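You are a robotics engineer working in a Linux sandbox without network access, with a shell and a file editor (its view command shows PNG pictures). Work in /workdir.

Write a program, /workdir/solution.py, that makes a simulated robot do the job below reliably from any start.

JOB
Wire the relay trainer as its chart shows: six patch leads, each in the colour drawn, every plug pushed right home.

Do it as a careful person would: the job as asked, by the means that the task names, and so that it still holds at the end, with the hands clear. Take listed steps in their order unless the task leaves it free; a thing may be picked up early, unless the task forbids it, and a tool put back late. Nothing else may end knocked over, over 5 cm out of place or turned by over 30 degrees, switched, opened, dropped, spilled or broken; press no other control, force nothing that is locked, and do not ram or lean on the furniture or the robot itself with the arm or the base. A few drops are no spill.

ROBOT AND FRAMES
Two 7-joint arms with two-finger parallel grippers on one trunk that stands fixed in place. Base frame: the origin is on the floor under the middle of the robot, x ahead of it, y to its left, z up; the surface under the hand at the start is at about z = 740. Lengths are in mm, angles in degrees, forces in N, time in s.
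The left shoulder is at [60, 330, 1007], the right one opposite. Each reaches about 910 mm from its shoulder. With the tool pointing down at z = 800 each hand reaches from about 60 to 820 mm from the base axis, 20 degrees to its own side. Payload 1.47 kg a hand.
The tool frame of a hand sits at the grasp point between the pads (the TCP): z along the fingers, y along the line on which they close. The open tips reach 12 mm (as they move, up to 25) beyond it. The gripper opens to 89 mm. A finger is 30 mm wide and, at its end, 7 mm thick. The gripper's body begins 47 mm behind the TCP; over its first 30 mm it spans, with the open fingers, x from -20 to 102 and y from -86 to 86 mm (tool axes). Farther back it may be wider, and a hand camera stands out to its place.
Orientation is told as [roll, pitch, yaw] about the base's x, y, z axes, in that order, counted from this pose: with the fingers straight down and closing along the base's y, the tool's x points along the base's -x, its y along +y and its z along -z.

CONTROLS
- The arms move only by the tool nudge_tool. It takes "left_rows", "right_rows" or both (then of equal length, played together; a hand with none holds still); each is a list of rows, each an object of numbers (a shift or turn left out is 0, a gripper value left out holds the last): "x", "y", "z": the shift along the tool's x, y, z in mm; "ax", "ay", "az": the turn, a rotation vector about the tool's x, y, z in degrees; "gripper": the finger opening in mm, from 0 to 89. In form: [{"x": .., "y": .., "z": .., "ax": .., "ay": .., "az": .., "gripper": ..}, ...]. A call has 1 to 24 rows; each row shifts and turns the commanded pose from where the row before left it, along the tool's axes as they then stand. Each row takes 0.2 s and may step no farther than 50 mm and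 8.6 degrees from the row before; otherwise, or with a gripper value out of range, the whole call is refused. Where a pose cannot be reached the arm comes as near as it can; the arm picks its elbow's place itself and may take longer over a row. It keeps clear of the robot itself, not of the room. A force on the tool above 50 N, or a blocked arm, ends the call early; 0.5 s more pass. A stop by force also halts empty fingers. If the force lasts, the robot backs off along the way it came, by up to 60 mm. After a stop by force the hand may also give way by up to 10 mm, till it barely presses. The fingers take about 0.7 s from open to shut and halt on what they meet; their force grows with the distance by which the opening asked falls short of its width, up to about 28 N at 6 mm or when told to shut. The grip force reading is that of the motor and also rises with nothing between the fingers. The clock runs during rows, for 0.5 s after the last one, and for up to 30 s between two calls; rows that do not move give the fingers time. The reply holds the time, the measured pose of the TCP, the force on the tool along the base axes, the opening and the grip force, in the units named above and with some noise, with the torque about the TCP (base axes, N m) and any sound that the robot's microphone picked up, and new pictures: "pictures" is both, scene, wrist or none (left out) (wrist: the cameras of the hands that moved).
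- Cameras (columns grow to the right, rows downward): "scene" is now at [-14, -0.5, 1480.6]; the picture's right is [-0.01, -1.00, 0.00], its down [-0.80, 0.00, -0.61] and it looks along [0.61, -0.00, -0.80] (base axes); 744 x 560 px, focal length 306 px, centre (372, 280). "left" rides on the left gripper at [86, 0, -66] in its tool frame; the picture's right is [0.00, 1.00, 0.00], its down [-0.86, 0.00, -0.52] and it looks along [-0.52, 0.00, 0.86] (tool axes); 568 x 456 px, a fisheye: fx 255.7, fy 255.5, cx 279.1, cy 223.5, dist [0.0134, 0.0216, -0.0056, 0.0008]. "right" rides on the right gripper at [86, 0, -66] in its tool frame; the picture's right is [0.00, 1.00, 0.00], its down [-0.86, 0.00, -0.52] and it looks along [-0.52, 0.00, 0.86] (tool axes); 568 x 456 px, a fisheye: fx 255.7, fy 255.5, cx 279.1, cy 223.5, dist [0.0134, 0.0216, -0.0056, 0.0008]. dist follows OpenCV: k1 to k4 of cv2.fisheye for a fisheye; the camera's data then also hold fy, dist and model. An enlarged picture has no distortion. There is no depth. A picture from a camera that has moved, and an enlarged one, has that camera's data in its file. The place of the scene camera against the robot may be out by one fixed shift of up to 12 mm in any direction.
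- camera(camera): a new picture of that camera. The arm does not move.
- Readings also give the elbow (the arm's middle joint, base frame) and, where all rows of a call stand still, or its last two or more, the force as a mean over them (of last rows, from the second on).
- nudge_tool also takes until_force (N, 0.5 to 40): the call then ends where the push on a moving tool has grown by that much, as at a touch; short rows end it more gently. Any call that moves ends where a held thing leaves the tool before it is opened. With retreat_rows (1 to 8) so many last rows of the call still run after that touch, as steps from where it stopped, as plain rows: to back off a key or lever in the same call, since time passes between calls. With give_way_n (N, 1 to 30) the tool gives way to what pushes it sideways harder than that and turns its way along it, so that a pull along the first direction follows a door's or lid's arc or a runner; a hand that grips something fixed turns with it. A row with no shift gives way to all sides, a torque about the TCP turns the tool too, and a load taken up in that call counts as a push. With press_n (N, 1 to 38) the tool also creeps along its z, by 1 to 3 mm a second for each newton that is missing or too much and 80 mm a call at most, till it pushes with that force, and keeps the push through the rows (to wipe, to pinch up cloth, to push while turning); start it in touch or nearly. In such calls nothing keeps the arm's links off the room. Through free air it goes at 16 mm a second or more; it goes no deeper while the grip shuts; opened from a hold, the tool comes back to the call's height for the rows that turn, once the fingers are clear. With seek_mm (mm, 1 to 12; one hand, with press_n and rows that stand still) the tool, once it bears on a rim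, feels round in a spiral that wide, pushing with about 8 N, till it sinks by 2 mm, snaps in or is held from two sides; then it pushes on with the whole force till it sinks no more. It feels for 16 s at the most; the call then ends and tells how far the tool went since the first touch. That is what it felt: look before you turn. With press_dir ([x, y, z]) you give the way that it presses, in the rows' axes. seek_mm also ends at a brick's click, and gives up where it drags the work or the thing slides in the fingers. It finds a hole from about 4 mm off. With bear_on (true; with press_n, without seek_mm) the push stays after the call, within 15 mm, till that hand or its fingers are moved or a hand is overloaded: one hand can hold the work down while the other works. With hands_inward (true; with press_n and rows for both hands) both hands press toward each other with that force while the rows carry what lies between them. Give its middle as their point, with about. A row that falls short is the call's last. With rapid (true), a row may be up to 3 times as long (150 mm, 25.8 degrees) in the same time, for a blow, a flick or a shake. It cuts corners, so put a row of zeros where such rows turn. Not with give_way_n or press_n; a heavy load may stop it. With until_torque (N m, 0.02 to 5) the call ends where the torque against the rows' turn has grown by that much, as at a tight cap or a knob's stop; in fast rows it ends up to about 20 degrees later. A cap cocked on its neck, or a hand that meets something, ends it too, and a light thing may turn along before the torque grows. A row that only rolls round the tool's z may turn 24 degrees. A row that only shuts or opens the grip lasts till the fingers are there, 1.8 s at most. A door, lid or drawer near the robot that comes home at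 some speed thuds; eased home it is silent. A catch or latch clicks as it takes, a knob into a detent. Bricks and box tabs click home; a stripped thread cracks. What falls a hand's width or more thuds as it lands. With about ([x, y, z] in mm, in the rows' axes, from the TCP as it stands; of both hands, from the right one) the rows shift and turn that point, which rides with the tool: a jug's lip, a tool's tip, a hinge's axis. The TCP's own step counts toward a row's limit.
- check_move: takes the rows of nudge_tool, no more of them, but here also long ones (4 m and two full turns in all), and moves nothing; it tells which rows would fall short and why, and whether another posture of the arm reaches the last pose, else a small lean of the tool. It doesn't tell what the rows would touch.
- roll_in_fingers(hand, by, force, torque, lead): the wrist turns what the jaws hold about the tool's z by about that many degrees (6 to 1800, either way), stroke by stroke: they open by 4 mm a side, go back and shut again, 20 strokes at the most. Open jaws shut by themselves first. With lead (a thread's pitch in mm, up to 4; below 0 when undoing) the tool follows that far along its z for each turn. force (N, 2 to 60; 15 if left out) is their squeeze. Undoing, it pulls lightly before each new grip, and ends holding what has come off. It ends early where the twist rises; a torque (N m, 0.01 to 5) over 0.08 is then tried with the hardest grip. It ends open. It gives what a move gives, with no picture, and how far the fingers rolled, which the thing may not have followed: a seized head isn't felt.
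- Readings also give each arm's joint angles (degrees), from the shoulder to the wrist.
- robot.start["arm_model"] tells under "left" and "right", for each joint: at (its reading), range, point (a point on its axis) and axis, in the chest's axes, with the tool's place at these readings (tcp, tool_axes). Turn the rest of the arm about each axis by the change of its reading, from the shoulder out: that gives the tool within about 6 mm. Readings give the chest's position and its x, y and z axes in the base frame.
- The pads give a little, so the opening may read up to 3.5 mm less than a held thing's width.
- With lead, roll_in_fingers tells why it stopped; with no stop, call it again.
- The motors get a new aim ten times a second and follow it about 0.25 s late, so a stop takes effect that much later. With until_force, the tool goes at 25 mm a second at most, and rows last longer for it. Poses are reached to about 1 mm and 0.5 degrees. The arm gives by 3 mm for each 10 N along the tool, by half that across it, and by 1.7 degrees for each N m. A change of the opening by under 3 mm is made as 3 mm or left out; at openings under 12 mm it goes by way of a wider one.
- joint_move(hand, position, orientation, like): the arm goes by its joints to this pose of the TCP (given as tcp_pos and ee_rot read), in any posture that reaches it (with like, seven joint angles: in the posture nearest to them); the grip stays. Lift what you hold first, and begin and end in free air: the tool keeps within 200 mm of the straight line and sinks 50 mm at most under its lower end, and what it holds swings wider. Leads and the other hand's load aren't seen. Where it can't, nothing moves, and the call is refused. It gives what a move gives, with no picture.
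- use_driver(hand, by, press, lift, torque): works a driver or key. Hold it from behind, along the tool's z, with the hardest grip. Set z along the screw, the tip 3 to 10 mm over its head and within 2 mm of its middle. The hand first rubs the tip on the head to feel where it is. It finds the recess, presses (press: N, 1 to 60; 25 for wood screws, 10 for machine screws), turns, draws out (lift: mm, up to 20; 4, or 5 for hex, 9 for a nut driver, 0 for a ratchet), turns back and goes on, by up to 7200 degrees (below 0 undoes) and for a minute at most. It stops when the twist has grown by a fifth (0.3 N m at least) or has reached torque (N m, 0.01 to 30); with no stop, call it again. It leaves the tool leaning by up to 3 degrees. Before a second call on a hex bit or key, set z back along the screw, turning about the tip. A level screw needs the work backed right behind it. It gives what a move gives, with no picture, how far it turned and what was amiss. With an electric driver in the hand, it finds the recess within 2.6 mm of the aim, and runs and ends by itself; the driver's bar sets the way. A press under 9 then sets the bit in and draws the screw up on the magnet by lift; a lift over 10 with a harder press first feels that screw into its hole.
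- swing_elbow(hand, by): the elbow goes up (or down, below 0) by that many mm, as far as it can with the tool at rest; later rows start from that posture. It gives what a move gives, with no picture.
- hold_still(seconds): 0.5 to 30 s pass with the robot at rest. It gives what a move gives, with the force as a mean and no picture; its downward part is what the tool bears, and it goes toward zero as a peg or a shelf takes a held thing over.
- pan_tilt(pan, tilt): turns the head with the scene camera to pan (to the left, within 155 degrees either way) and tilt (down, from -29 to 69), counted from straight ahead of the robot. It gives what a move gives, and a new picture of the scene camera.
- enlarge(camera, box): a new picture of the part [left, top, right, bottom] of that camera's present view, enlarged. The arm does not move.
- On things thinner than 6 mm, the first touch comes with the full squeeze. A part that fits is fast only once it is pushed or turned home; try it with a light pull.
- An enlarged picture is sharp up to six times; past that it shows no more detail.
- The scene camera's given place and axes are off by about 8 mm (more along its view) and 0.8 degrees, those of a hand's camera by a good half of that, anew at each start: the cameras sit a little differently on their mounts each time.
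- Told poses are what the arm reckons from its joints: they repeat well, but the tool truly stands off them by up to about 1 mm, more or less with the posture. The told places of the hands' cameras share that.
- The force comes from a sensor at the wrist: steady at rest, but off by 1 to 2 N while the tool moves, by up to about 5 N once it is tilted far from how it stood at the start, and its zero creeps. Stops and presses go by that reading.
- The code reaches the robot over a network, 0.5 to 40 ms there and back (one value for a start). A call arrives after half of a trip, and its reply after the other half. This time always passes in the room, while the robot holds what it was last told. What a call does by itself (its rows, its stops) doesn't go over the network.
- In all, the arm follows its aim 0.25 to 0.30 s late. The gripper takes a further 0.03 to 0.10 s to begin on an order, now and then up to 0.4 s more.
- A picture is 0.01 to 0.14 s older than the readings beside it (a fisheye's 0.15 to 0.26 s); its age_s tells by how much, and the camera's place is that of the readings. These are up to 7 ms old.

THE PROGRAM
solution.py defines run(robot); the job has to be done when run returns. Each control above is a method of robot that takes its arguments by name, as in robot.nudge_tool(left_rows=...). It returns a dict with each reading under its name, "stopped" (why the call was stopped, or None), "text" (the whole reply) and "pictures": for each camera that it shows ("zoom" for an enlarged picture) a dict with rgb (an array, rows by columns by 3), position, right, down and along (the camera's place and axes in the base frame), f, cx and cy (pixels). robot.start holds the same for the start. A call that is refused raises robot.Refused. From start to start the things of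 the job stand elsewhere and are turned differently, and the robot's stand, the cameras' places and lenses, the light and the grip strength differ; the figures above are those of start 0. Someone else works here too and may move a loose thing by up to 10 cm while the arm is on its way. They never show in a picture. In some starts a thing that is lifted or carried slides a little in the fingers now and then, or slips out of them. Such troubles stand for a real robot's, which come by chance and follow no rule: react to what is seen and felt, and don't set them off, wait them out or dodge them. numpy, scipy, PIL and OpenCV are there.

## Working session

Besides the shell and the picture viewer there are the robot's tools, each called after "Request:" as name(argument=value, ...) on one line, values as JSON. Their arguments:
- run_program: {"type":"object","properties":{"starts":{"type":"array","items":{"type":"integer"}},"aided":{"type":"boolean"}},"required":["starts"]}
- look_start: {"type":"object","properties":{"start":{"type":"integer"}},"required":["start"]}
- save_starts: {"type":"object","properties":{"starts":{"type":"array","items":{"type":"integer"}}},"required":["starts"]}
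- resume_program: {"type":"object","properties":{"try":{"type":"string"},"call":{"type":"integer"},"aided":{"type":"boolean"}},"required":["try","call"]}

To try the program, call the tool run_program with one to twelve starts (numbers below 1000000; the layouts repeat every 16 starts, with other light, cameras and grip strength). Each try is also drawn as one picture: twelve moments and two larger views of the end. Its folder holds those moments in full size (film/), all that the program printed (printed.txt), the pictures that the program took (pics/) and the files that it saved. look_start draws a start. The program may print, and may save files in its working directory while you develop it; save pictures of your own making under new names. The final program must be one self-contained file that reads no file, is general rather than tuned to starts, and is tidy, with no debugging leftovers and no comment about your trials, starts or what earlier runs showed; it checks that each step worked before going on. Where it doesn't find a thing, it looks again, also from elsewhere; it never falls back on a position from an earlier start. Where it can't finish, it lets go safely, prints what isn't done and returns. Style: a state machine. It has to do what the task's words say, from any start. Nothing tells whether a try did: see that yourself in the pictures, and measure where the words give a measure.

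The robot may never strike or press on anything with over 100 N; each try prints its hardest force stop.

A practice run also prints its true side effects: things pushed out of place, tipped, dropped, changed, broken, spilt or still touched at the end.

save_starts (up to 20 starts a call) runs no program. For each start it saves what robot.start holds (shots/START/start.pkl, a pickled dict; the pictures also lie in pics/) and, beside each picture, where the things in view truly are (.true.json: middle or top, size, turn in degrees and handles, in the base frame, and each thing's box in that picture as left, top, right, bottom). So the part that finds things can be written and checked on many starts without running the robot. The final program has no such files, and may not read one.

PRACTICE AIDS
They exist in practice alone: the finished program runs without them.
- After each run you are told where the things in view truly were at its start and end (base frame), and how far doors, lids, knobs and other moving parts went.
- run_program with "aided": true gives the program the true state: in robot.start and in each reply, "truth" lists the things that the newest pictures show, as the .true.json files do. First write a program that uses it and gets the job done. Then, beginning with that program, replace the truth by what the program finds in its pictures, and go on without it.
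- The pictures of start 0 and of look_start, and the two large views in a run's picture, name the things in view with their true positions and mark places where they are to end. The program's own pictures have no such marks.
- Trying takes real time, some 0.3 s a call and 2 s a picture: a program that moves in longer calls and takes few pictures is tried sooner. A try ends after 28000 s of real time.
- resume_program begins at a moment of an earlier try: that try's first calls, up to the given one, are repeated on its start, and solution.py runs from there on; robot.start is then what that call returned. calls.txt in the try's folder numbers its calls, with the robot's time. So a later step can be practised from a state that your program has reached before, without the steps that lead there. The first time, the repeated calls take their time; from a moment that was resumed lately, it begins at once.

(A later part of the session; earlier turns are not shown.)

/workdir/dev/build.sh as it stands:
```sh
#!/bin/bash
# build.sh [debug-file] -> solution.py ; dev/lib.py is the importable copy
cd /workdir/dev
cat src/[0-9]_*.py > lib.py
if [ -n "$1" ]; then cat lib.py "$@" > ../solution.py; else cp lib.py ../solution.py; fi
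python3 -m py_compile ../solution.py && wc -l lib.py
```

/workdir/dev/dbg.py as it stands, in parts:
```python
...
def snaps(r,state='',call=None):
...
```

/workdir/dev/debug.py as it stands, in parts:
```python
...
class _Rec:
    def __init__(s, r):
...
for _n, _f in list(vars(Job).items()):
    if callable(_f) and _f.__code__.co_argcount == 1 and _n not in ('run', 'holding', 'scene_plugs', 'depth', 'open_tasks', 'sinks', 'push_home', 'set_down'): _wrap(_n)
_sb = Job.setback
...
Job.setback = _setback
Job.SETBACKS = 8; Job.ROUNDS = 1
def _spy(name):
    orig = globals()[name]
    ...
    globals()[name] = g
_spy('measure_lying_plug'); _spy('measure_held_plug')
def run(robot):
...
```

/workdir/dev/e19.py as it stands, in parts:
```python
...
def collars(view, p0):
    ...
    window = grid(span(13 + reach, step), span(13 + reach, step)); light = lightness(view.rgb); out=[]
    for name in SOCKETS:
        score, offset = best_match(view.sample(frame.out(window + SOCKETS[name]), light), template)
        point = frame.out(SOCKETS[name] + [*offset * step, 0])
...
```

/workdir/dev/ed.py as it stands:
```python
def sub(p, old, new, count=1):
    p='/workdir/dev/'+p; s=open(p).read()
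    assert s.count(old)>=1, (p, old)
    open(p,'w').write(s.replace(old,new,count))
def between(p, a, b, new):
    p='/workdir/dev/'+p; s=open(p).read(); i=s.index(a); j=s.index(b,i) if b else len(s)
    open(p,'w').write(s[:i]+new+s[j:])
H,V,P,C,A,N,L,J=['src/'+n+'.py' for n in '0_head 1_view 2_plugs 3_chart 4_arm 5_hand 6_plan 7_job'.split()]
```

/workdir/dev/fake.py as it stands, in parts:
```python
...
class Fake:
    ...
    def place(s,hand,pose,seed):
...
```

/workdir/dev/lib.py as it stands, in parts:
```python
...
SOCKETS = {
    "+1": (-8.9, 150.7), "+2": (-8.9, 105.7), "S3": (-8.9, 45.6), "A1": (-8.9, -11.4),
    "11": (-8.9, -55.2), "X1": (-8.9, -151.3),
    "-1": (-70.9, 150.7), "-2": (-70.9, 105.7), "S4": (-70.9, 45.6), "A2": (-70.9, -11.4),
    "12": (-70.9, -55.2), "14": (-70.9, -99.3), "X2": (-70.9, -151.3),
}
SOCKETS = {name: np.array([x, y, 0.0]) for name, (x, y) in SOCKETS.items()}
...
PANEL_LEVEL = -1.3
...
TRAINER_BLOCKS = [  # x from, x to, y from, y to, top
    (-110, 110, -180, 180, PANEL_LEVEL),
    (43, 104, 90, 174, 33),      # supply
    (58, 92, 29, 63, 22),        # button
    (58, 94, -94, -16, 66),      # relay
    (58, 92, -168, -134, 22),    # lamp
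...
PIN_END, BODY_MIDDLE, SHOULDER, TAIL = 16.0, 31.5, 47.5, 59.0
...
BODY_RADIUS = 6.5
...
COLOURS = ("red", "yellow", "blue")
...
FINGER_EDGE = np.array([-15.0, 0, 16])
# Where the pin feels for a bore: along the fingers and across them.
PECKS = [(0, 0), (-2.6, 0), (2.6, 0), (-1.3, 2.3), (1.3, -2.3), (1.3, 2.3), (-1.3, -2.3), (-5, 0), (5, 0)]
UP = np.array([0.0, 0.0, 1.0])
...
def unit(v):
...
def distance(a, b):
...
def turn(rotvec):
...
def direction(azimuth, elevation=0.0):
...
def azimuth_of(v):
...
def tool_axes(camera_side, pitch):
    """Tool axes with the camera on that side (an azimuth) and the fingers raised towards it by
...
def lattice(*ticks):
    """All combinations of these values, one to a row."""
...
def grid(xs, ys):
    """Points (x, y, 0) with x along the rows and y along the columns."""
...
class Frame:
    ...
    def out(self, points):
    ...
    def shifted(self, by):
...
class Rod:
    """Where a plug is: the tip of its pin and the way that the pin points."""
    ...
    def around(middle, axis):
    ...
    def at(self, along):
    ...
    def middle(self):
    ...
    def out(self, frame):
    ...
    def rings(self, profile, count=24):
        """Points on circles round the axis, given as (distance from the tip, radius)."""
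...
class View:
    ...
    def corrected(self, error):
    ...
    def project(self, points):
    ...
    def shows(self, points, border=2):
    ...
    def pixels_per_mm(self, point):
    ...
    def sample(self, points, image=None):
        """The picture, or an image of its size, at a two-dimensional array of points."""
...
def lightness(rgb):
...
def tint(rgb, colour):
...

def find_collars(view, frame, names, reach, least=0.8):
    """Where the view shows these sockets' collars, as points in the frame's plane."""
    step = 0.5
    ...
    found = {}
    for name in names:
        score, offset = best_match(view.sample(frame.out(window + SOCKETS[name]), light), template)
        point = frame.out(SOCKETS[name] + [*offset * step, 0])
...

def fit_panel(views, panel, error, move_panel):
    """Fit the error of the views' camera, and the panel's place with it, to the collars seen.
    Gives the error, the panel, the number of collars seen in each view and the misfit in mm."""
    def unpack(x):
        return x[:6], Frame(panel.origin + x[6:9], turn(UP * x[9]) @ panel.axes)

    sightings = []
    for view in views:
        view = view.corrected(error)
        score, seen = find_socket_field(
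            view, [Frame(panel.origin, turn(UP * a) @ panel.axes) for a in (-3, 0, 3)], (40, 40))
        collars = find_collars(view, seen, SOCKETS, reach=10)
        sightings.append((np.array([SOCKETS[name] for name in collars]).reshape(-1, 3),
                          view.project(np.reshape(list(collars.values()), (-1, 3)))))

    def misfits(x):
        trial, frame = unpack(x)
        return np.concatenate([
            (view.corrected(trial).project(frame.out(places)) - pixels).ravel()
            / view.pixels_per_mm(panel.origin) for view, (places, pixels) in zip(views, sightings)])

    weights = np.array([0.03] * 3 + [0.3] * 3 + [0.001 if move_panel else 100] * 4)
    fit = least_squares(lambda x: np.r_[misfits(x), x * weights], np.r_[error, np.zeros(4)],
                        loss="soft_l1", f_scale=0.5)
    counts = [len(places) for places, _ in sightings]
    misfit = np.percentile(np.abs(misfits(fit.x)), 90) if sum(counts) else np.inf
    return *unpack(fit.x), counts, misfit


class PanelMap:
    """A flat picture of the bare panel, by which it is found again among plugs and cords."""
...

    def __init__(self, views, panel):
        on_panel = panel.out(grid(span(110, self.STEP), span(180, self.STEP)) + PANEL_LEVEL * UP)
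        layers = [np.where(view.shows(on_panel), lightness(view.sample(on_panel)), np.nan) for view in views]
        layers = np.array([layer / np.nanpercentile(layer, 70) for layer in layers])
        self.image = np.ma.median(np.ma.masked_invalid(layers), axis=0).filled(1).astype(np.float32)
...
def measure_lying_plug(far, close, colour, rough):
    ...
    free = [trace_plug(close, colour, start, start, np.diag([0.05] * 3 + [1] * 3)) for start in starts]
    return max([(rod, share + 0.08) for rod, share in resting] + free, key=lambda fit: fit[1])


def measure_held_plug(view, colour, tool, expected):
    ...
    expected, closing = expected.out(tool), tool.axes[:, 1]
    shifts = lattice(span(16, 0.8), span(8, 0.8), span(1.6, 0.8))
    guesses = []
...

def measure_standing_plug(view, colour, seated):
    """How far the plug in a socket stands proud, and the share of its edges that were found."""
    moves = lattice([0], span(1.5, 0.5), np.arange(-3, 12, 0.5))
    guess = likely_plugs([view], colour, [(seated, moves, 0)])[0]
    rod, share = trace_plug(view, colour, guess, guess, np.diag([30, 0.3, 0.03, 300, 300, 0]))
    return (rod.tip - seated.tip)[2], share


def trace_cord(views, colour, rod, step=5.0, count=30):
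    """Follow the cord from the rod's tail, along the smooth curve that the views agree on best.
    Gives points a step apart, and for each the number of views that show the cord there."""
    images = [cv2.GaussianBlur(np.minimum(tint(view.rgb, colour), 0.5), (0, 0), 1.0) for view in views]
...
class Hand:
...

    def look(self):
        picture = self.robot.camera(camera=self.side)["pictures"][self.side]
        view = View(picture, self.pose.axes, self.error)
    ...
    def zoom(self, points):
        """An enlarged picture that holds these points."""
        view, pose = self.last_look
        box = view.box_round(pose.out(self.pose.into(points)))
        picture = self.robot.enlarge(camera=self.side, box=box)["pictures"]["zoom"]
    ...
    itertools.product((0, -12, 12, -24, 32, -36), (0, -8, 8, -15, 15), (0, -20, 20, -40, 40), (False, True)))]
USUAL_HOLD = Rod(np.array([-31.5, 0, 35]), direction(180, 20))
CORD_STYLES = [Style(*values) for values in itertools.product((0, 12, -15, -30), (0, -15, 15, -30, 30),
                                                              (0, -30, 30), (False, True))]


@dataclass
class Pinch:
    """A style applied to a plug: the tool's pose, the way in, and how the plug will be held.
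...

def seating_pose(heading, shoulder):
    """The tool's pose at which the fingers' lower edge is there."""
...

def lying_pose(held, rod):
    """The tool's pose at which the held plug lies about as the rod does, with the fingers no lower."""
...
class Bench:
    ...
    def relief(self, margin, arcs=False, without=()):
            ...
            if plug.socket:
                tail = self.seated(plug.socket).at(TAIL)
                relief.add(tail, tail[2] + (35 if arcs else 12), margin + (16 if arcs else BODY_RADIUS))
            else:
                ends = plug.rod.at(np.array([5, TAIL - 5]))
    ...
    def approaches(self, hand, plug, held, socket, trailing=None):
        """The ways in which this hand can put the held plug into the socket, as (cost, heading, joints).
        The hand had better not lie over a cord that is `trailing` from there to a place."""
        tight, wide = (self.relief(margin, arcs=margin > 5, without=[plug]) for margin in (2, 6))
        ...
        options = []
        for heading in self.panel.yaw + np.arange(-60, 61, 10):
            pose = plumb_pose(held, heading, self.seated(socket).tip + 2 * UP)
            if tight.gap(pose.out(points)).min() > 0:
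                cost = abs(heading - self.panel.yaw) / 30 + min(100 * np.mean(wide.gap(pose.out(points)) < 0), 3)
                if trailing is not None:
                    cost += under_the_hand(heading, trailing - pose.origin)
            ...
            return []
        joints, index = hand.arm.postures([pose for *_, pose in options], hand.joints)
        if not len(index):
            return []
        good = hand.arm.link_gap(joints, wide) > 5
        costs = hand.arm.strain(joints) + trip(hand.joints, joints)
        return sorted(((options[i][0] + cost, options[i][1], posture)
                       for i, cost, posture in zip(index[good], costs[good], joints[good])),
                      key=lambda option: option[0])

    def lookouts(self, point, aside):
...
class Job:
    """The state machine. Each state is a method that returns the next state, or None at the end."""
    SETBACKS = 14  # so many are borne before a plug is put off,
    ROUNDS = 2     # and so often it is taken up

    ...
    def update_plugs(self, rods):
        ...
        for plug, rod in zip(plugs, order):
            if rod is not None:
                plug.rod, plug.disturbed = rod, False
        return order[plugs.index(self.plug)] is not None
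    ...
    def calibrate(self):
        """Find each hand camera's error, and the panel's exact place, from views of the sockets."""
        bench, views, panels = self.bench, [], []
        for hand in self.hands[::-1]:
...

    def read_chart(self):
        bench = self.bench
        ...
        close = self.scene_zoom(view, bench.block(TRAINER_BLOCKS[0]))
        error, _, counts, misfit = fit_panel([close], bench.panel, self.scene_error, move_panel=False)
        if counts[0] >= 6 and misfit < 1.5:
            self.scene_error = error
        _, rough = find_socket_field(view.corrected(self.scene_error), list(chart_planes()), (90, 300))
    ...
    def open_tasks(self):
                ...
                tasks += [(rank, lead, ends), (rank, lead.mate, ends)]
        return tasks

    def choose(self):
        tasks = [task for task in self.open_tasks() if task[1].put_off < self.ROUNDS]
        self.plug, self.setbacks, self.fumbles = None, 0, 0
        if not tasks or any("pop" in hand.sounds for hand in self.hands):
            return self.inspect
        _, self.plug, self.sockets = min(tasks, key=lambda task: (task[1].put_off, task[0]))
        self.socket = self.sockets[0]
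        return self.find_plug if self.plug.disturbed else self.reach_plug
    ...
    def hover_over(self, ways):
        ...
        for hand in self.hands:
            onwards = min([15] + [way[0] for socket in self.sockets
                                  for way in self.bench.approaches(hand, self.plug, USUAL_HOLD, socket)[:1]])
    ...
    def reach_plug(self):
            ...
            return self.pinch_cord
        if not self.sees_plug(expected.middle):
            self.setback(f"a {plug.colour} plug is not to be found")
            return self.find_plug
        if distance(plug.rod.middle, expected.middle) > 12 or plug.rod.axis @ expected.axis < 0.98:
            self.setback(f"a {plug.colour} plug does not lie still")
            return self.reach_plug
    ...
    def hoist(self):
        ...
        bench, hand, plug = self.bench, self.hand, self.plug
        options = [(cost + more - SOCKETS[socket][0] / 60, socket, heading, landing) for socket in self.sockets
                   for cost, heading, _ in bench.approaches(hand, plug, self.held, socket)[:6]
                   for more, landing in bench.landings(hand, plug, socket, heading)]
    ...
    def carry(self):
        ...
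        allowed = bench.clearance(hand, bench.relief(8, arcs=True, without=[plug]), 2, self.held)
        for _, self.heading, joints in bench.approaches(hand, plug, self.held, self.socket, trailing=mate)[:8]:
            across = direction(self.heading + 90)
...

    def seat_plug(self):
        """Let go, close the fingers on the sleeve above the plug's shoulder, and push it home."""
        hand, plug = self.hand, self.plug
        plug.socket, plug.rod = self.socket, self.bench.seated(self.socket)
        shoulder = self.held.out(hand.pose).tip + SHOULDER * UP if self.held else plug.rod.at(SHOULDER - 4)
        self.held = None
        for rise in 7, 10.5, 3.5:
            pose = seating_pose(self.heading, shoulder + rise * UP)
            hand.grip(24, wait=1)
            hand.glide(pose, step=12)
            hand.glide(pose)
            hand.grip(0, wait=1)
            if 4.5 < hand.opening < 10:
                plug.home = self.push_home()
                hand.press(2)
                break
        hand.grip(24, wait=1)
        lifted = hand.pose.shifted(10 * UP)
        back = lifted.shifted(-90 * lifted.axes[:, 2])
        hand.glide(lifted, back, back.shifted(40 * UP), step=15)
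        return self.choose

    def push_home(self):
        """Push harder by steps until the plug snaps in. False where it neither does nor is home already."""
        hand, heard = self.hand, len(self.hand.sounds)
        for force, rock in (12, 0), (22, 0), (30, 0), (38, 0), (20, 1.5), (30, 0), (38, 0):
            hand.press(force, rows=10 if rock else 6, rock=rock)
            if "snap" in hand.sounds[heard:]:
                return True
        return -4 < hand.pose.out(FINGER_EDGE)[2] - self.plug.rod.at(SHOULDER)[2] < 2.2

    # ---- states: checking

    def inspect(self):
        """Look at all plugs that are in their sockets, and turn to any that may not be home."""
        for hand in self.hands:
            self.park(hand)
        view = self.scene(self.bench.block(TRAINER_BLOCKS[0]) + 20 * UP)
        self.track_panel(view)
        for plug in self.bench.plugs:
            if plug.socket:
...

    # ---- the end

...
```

```bash
cd /workdir/dev; cp -r src src_018; cat > m1.py <<'EOF'
from ed import *
# ---- view: calibration
sub(V,'def find_collars(view, frame, names, reach, least=0.8):\n    """Where the view shows these sockets\' collars, as points in the frame\'s plane."""',
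      'def find_collars(view, frame, reach, least):\n    """Where the view shows the sockets\' collars, as points in the frame\'s plane."""')
sub(V,'    for name in names:\n        score, offset','    for name in SOCKETS:\n        score, offset')
between(V,'def fit_panel(','class PanelMap','''def fit_panel(views, panel, error, move_panel):
    """Fit the error of the views' camera, and the panel's place with it, to the collars seen. Each view
    may be a little off on its own. Gives the error, the panel, and the views that fit well, each with
    the panel as it shows it."""
    sightings = []
    for view in views:
        view = view.corrected(error)
        _, seen = find_socket_field(
            view, [Frame(panel.origin, turn(UP * a) @ panel.axes) for a in (-3, 0, 3)], (40, 40))
        collars = find_collars(view, seen, reach=10, least=0.88)
        if len(collars) >= 4:
            sightings.append((view, [SOCKETS[name] for name in collars], view.project(list(collars.values()))))

    def unpack(x):
        frame = Frame(panel.origin + x[6:9], turn(UP * x[9]) @ panel.axes)
        return frame, [(view.corrected(x[:6]), frame.shifted(shift))
                       for (view, _, _), shift in zip(sightings, x[10:].reshape(-1, 3))]

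    def misfits(x):
        return [(view.project(frame.out(places)) - pixels).ravel() / view.pixels_per_mm(panel.origin)
                for (view, frame), (_, places, pixels) in zip(unpack(x)[1], sightings)]

    weights = np.repeat([0.06, 1, 0.001 if move_panel else 100, 0.5], [3, 3, 4, 3 * len(sightings)])
    fit = least_squares(lambda x: np.concatenate([*misfits(x), x * weights]),
                        np.r_[error, np.zeros(len(weights) - 6)], loss="soft_l1", f_scale=0.3).x
    frame, pairs = unpack(fit)
    return fit[:6], frame, [pair for pair, misfit in zip(pairs, misfits(fit)) if np.median(np.abs(misfit)) < 0.8]


''')
sub(V,'''    def __init__(self, views, panel):
        on_panel = panel.out(grid(span(110, self.STEP), span(180, self.STEP)) + PANEL_LEVEL * UP)
        layers = [np.where(view.shows(on_panel), lightness(view.sample(on_panel)), np.nan) for view in views]
''','''    def __init__(self, sightings):
        face = grid(span(110, self.STEP), span(180, self.STEP)) + PANEL_LEVEL * UP
        layers = [np.where(view.shows(panel.out(face)), lightness(view.sample(panel.out(face))), np.nan)
                  for view, panel in sightings]
''')
between(J,'        bench, views, panels = self.bench, [], []','    def read_chart','''        bench, sightings = self.bench, []
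        for hand in self.hands[::-1]:
            self.take_turn(hand)
            views = []
            for (x, y, z), camera_side, pitch in CALIBRATION_POSES:
                pose = Frame(bench.panel.out([x, hand.sign * y, z]), tool_axes(hand.sign * camera_side, pitch))
                if self.go_to(hand, pose):
                    views.append(hand.look())
            error, panel, good = fit_panel(views, bench.panel, hand.error, move_panel=True)
            if len(good) < 3:
                self.setback("the sockets cannot be made out")
                return self.find_trainer
            hand.error, bench.panel = error, panel
            sightings += good
        bench.panel.origin[2] = np.mean([panel.origin[2] for _, panel in sightings])
        self.panel_map = PanelMap(sightings)
        return self.read_chart

''')
sub(J,'''        error, _, counts, misfit = fit_panel([close], bench.panel, self.scene_error, move_panel=False)
        if counts[0] >= 6 and misfit < 1.5:
''','''        error, _, good = fit_panel([close], bench.panel, self.scene_error, move_panel=False)
        if good:
''')
sub(H,'''# Where the pin feels''','''# For the left hand, over the panel: the tool's place, the camera's side and the pitch.
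CALIBRATION_POSES = [((-50, 110, 135), -90, 0), ((-130, 120, 140), 0, 0), ((-130, 0, 150), 0, 0),
                     ((-20, 60, 130), 180, 0), ((-70, 20, 95), -25, 65), ((-110, 130, 95), -15, 65)]
# Where the pin feels''')
# ---- hand: settle
sub(N,'''    def look(self):
        picture''','''    def settle(self):
        self.move(self.robot.hold_still, seconds=0.5)

    def look(self):
        self.settle()
        picture''')
sub(N,'''        view, pose = self.last_look
''','''        self.settle()
        view, pose = self.last_look
''')
# ---- plugs
sub(P,'span(8, 0.8), span(1.6, 0.8))','span(8, 0.8), span(4, 1.0))')
sub(P,'''    return max([(rod, share + 0.08) for rod, share in resting] + free, key=lambda fit: fit[1])
''','''    rod, share = max([(rod, share + 0.08) for rod, share in resting] + free, key=lambda fit: fit[1])
    return Rod(rod.tip + np.clip(rough.middle[2] - rod.middle[2], 0, 4) * UP, rod.axis), share
''')
between(P,'def measure_standing_plug','def trace_cord','''def measure_standing_plug(view, colour, seated):
    """How far the plug in a socket stands proud, the share of its edges that were found, and the
    share of its body that shows its colour."""
    moves = lattice([0], span(1.5, 0.5), np.arange(-3, 12, 0.5))
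    guess = likely_plugs([view], colour, [(seated, moves, 0)])[0]
    rod, share = trace_plug(view, colour, guess, guess, np.diag([30, 0.3, 0.03, 300, 300, 0]))
    body = seated.rings([(along, 4) for along in range(30, 45, 2)])
    return (rod.tip - seated.tip)[2], share, np.mean(tint(view.sample(body[None]), colour) > 0.2)


''')
# ---- plan
sub(L,'USUAL_HOLD = Rod(np.array([-31.5, 0, 35]), direction(180, 20))\n','')
sub(L,'''                                                              (0, -30, 30), (False, True))]
''','''                                                              (0, -30, 30), (False, True))]
# In the tool's frame: a plug that is pinched by its body, and one whose shoulder the fingers bear on.
USUAL_HOLD = Rod(np.array([-31.5, 0, 35]), direction(180, 20))
PUSHING_HOLD = Rod(FINGER_EDGE + SHOULDER * USUAL_HOLD.axis, USUAL_HOLD.axis)
''')
between(L,'def seating_pose','def lying_pose','')
sub(L,'''                tail = self.seated(plug.socket).at(TAIL)
                relief.add(tail, tail[2] + (35 if arcs else 12), margin + (16 if arcs else BODY_RADIUS))
''','''                for along, radius in [(TAIL + 35, 16)] if arcs else [(SHOULDER, BODY_RADIUS), (TAIL + 5, 3.5)]:
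                    top = self.seated(plug.socket).at(along)
                    relief.add(top, top[2], margin + radius)
''')
sub(L,'''        The hand had better not lie over a cord that is `trailing` from there to a place."""''',
'''        The back row is cheaper, so that it is filled while the front row is free. The hand had better
        not lie over a cord that is `trailing` from there to a place."""''')
sub(L,'np.arange(-60, 61, 10):\n            pose = plumb_pose','np.arange(-60, 61, 5):\n            pose = plumb_pose')
sub(L,'''                cost = abs(heading - self.panel.yaw) / 30 + min(100 * np.mean(wide.gap(pose.out(points)) < 0), 3)
''','''                cost = (abs(heading - self.panel.yaw) / 30 + min(100 * np.mean(wide.gap(pose.out(points)) < 0), 3)
                        - SOCKETS[socket][0] / 15)
''')
sub(L,'''        joints, index = hand.arm.postures([pose for *_, pose in options], hand.joints)
        if not len(index):
            return []
        good = hand.arm.link_gap(joints, wide) > 5
        costs = hand.arm.strain(joints) + trip(hand.joints, joints)
        return sorted(((options[i][0] + cost, options[i][1], posture)
                       for i, cost, posture in zip(index[good], costs[good], joints[good])),
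                      key=lambda option: option[0])
''','''        joints, index = hand.arm.postures([pose for *_, pose in options], hand.joints)
        if not len(index):
            return []
        good = hand.arm.link_gap(joints, wide) > 5
        costs = hand.arm.strain(joints) + trip(hand.joints, joints)
        return sorted(((options[i][0] + cost, options[i][1], posture)
                       for i, cost, posture in zip(index[good], costs[good], joints[good])),
                      key=lambda option: option[0])
''')
# ---- job
sub(J,'''    SETBACKS = 14  # so many are borne before a plug is put off,
    ROUNDS = 2     # and so often it is taken up''','''    SETBACKS = 7  # so many are borne before a plug is put off,
    ROUNDS = 4    # and so often it is taken up''')
sub(J,'''            if rod is not None:
                plug.rod, plug.disturbed = rod, False''','''            if rod is not None and (plug is self.plug or plug.disturbed or cost(plug, rod) < 130 ** 2):
                plug.rod, plug.disturbed = rod, False''')
sub(J,'''        return tasks

    def choose(self):
        tasks = [task for task in self.open_tasks() if task[1].put_off < self.ROUNDS]
        self.plug, self.setbacks, self.fumbles = None, 0, 0
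        if not tasks or any("pop" in hand.sounds for hand in self.hands):
            return self.inspect
        _, self.plug, self.sockets = min(tasks, key=lambda task: (task[1].put_off, task[0]))
''','''        return [task for task in tasks if task[1].put_off < self.ROUNDS]

    def choose(self):
        tasks = self.open_tasks()
        self.plug, self.setbacks, self.fumbles = None, 0, 0
        if not tasks or self.not_home() or any("pop" in hand.sounds for hand in self.hands):
            return self.inspect
        _, self.plug, self.sockets = min(tasks, key=lambda task: (task[1].put_off - bool(task[1].mate.socket), task[0]))
''')
sub(J,'onwards = min([15] +','onwards = min([20] +')
sub(J,'''        if not self.sees_plug(expected.middle):
            self.setback(f"a {plug.colour} plug is not to be found")
            return self.find_plug
        if distance(plug.rod.middle, expected.middle) > 12 or plug.rod.axis @ expected.axis < 0.98:
''','''        self.sees_plug(expected.middle)
        if distance(plug.rod.middle, expected.middle) > 12 or plug.rod.axis @ unit(expected.axis * [1, 1, 0]) < 0.94:
''')
sub(J,'options = [(cost + more - SOCKETS[socket][0] / 60, socket,','options = [(cost + more, socket,')
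sub(J,'bench.approaches(hand, plug, self.held, socket)[:6]','bench.approaches(hand, plug, self.held, socket)[:12]')
sub(J,'trailing=mate)[:8]','trailing=mate)[:12]')
between(J,'    def seat_plug','    # ---- the end','''    def seat_plug(self):
        """Let go, close the fingers on the sleeve above the plug's shoulder, and push it home."""
        hand, plug = self.hand, self.plug
        plug.socket, plug.rod = self.socket, self.bench.seated(self.socket)
        tip = self.held.out(hand.pose).tip if self.held else plug.rod.tip
        self.held = None
        for rise in 7, 10.5, 3.5:
            pose = plumb_pose(PUSHING_HOLD, self.heading, tip + rise * UP)
            hand.grip(24, wait=1)
            hand.glide(pose, step=12)
            hand.glide(pose)
            hand.grip(0, wait=1)
            if 4.5 < hand.opening < 10:
                plug.home = self.push_home()
                break
        hand.grip(24, wait=2)
        hand.glide(*way_out(hand.pose), step=15)
        return self.choose

    def push_home(self):
        """Push harder by steps, and rock the plug if it sticks. False where it neither snaps in nor is
        home already. The push stays on until the fingers open, lest they draw the plug up again."""
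        hand, heard = self.hand, len(self.hand.sounds)
        firm = [hand.press(force) for force in (12, 22, 30, 38)][-1]
        if not firm or "snap" not in hand.sounds[heard:]:
            hand.press(24, rows=10, rock=1.5)
            firm = [hand.press(force) for force in (30, 38)][-1]
        proud = (PUSHING_HOLD.out(hand.pose).tip - self.plug.rod.tip)[2]
        return firm and ("snap" in hand.sounds[heard:] or -4 < proud < 2.2)

    # ---- states: checking

    def not_home(self):
        return [plug for plug in self.bench.plugs if plug.socket and not plug.home and plug.put_off < self.ROUNDS]

    def inspect(self):
        """Look at all plugs in their sockets. One that is out is done anew, one that is proud pushed again."""
        bench = self.bench
        for hand in self.hands:
            self.park(hand)
            hand.sounds = ""
        self.track_panel(self.scene())
        view = self.scene(bench.block(TRAINER_BLOCKS[0]) + 20 * UP)
        self.track_panel(view)
        seen = {plug: measure_standing_plug(view, plug.colour, plug.rod) for plug in bench.plugs if plug.socket}
        for plug, (rise, share, coloured) in seen.items():
            if coloured < 0.25:
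                plug.rod = Rod.around(np.r_[plug.rod.tip[:2], bench.table + BODY_RADIUS], direction(0))
                plug.socket, plug.home, plug.disturbed = None, False, True
                plug.put_off += 1
            elif share > 0.42 and rise > np.median([other[0] for other in seen.values()]) + 2.4:
                plug.home = False
        if self.not_home():
            self.plug = self.not_home()[0]
            return self.return_to_plug
        return self.choose if self.open_tasks() else None

    def return_to_plug(self):
        """Bring the open fingers round the sleeve of a plug that stands in its socket."""
        plug, self.socket = self.plug, self.plug.socket
        plug.put_off += 1

        def way_in():
            pose = plumb_pose(PUSHING_HOLD, self.heading, plug.rod.tip + 2 * UP)
            return way_out(pose)[::-1]

        options = [(cost, hand, heading) for hand in self.hands
                   for cost, heading, _ in self.bench.approaches(hand, plug, PUSHING_HOLD, plug.socket)[:6]]
        for _, hand, self.heading in sorted(options, key=lambda option: option[0]):
            self.take_turn(hand)
            if self.go_to(hand, way_in()[0]):
                self.track_panel(hand.look())
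                if hand.glide(*way_in(), step=10, opening=24, until_force=8):
                    return self.seat_plug
                hand.glide(*way_out(hand.pose), step=15)
                break
        return self.choose

''')
sub(L,'def lying_pose','''def way_out(pose):
    """Poses by which open fingers leave a standing plug: backwards, from under its cord."""
    lifted = pose.shifted(10 * UP)
    back = lifted.shifted(-90 * pose.axes[:, 2])
    return [lifted, back, back.shifted(40 * UP)]


def lying_pose''')
sub('debug.py',"Job.SETBACKS = 8; Job.ROUNDS = 1\n","Job.ROUNDS = 2\n")
sub('debug.py',"'push_home', 'set_down')","'push_home', 'set_down', 'not_home')")
sub('debug.py',"_spy('measure_lying_plug');","""_msp = measure_standing_plug
def measure_standing_plug(view, colour, rod):
    r = _msp(view, colour, rod); print('   standing', colour, rod.tip, np.round(r, 2).tolist()); return r
_spy('measure_lying_plug');""")
EOF
python3 m1.py && ./build.sh debug.py; grep -n "find_collars\|seating_pose" src/*.py
```

```text
1956 lib.py
src/1_view.py:120:def find_collars(view, frame, reach, least):
src/1_view.py:144:        collars = find_collars(view, seen, reach=10, least=0.88)
src/3_chart.py:13:    symbols = find_collars(view, plane, SOCKETS, reach=10, least=0.5)
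```

```bash
cd /workdir/dev; cat > m2.py <<'EOF'
from ed import *
sub(C,'find_collars(view, plane, SOCKETS, reach=10','find_collars(view, plane, reach=10')
sub(J,'''        self.track_panel(self.scene())
        view = self.scene(bench.block(TRAINER_BLOCKS[0]) + 20 * UP)
        self.track_panel(view)
''','''        view = self.scene(bench.block(TRAINER_BLOCKS[0]) + 20 * UP)
        moved = self.track_panel(view)
        if moved is None or moved > 15:
            self.setback("the wired trainer cannot be made out")
            self.robot.pan_tilt(pan=float(azimuth_of(bench.panel.origin)), tilt=44 + 6 * (self.setbacks % 2))
            return self.inspect
''')
EOF
python3 m2.py; ./build.sh debug.py; cat > e24.py <<'EOF'
from fake import *
for k in range(12):
    r=f'018_start{k}'
    SS=[s for s in snaps(r,'calibrate')]; good=[]
    for side in 'right','left':
        own=[s for s in SS if s.args['camera']==side]
        e,p,g=fit_panel([s.view for s in own],own[0].bench.panel,np.zeros(6),True); good+=g
    M=PanelMap(good)
    s=[s for s in snaps(r,'read_chart')][1]
    e,_,g=fit_panel([s.view],p,np.zeros(6),False)
    s=list(snaps(r,'inspect'))[-1]; v=s.view.corrected(e); b=s.bench; new=M.locate(v,b.panel,8) or M.locate(v,b.panel,125)
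    print(k,len(good),len(g),e.round(1),new and (new.origin-b.panel.origin).round(1)); b.panel=Frame(np.r_[new.origin[:2],p.origin[2]],new.axes)
    R=np.array([measure_standing_plug(v,p.colour,b.seated(p.socket)) for p in b.plugs if p.socket])
    print('   ',' '.join(f'{a-np.median(R[:,0]):.1f}/{b_:.2f}/{c:.1f}' for a,b_,c in R))
    R=np.array([measure_standing_plug(v,c,b.seated(n)) for c in COLOURS for n in SOCKETS if n not in b.filled()]); print('    empty',R[:,1].max().round(2),R[:,2].max().round(2))
EOF
python3 e24.py
```

```text
1959 lib.py
0 8 1 [ 2.7  2.6 -7.   0.5  0.2  0.1] [1.5 0.7 0. ]
    0.1/0.59/0.6 0.4/0.61/0.9 0.2/0.54/0.5 -0.2/0.67/0.9 -0.0/0.59/0.7 -0.3/0.62/0.9 -0.2/0.59/0.9 -0.5/0.56/0.5 -0.3/0.56/0.9 0.7/0.60/0.9 0.7/0.52/0.9 0.0/0.64/0.9
    empty 0.29 0.43
1 8 1 [  2.2  -5.6 -15.9  -1.1  -0.   -0.4] [1.4 0.2 0. ]
    0.6/0.49/0.4 0.3/0.50/0.5 0.2/0.62/0.8 0.0/0.57/0.7 -0.2/0.57/0.9 1.8/0.62/0.9 -0.7/0.46/0.6 -0.0/0.67/0.9 0.9/0.56/0.9 -0.4/0.57/0.9 -0.5/0.51/0.9 -0.2/0.56/0.9
    empty 0.23 0.0
2 8 1 [-12.3  -1.3   7.5  -0.3   0.2  -0. ] [2.5 1.  0. ]
    0.0/0.49/0.4 0.1/0.55/0.5 0.1/0.47/0.9 1.0/0.59/0.8 0.1/0.63/0.9 -0.1/0.57/0.5 -0.0/0.64/0.5 -0.3/0.68/0.9 1.6/0.57/0.9 -0.1/0.56/0.9 -0.0/0.59/0.9 -0.3/0.54/0.9
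    empty 0.21 0.0
3 8 1 [-1.1  1.8 -8.1  0.8  0.6 -0. ] [0.2 1.4 0. ]
    -0.1/0.50/0.3 -0.0/0.51/0.9 -1.9/0.59/0.7 0.3/0.54/0.9 3.3/0.55/1.0 0.2/0.60/0.9 -0.2/0.59/0.9 0.1/0.54/0.6 0.1/0.60/0.9 -0.2/0.57/0.9 0.0/0.65/0.9 -0.0/0.43/0.9
    empty 0.27 0.36
4 8 1 [  4.7  -4.  -12.2   0.6   0.1  -0.9] [ 1.7 -0.6  0. ]
    0.2/0.57/0.9 -0.2/0.56/0.8 -0.0/0.41/0.9 0.1/0.61/0.9 1.5/0.55/0.9 0.1/0.61/0.5 -0.0/0.60/0.9 0.0/0.62/0.9 -0.7/0.66/0.9 -0.4/0.67/0.9 -0.0/0.61/0.9 0.1/0.66/0.9
    empty 0.13 0.0
5 7 0 [0. 0. 0. 0. 0. 0.] NoneTraceback (most recent call last):
  File "/workdir/dev/e24.py", line 12, in <module>
    print(k,len(good),len(g),e.round(1),new and (new.origin-b.panel.origin).round(1)); b.panel=Frame(np.r_[new.origin[:2],p.origin[2]],new.axes)
                                                                                                           ^^^^^^^^^^
AttributeError: 'NoneType' object has no attribute 'origin'
```

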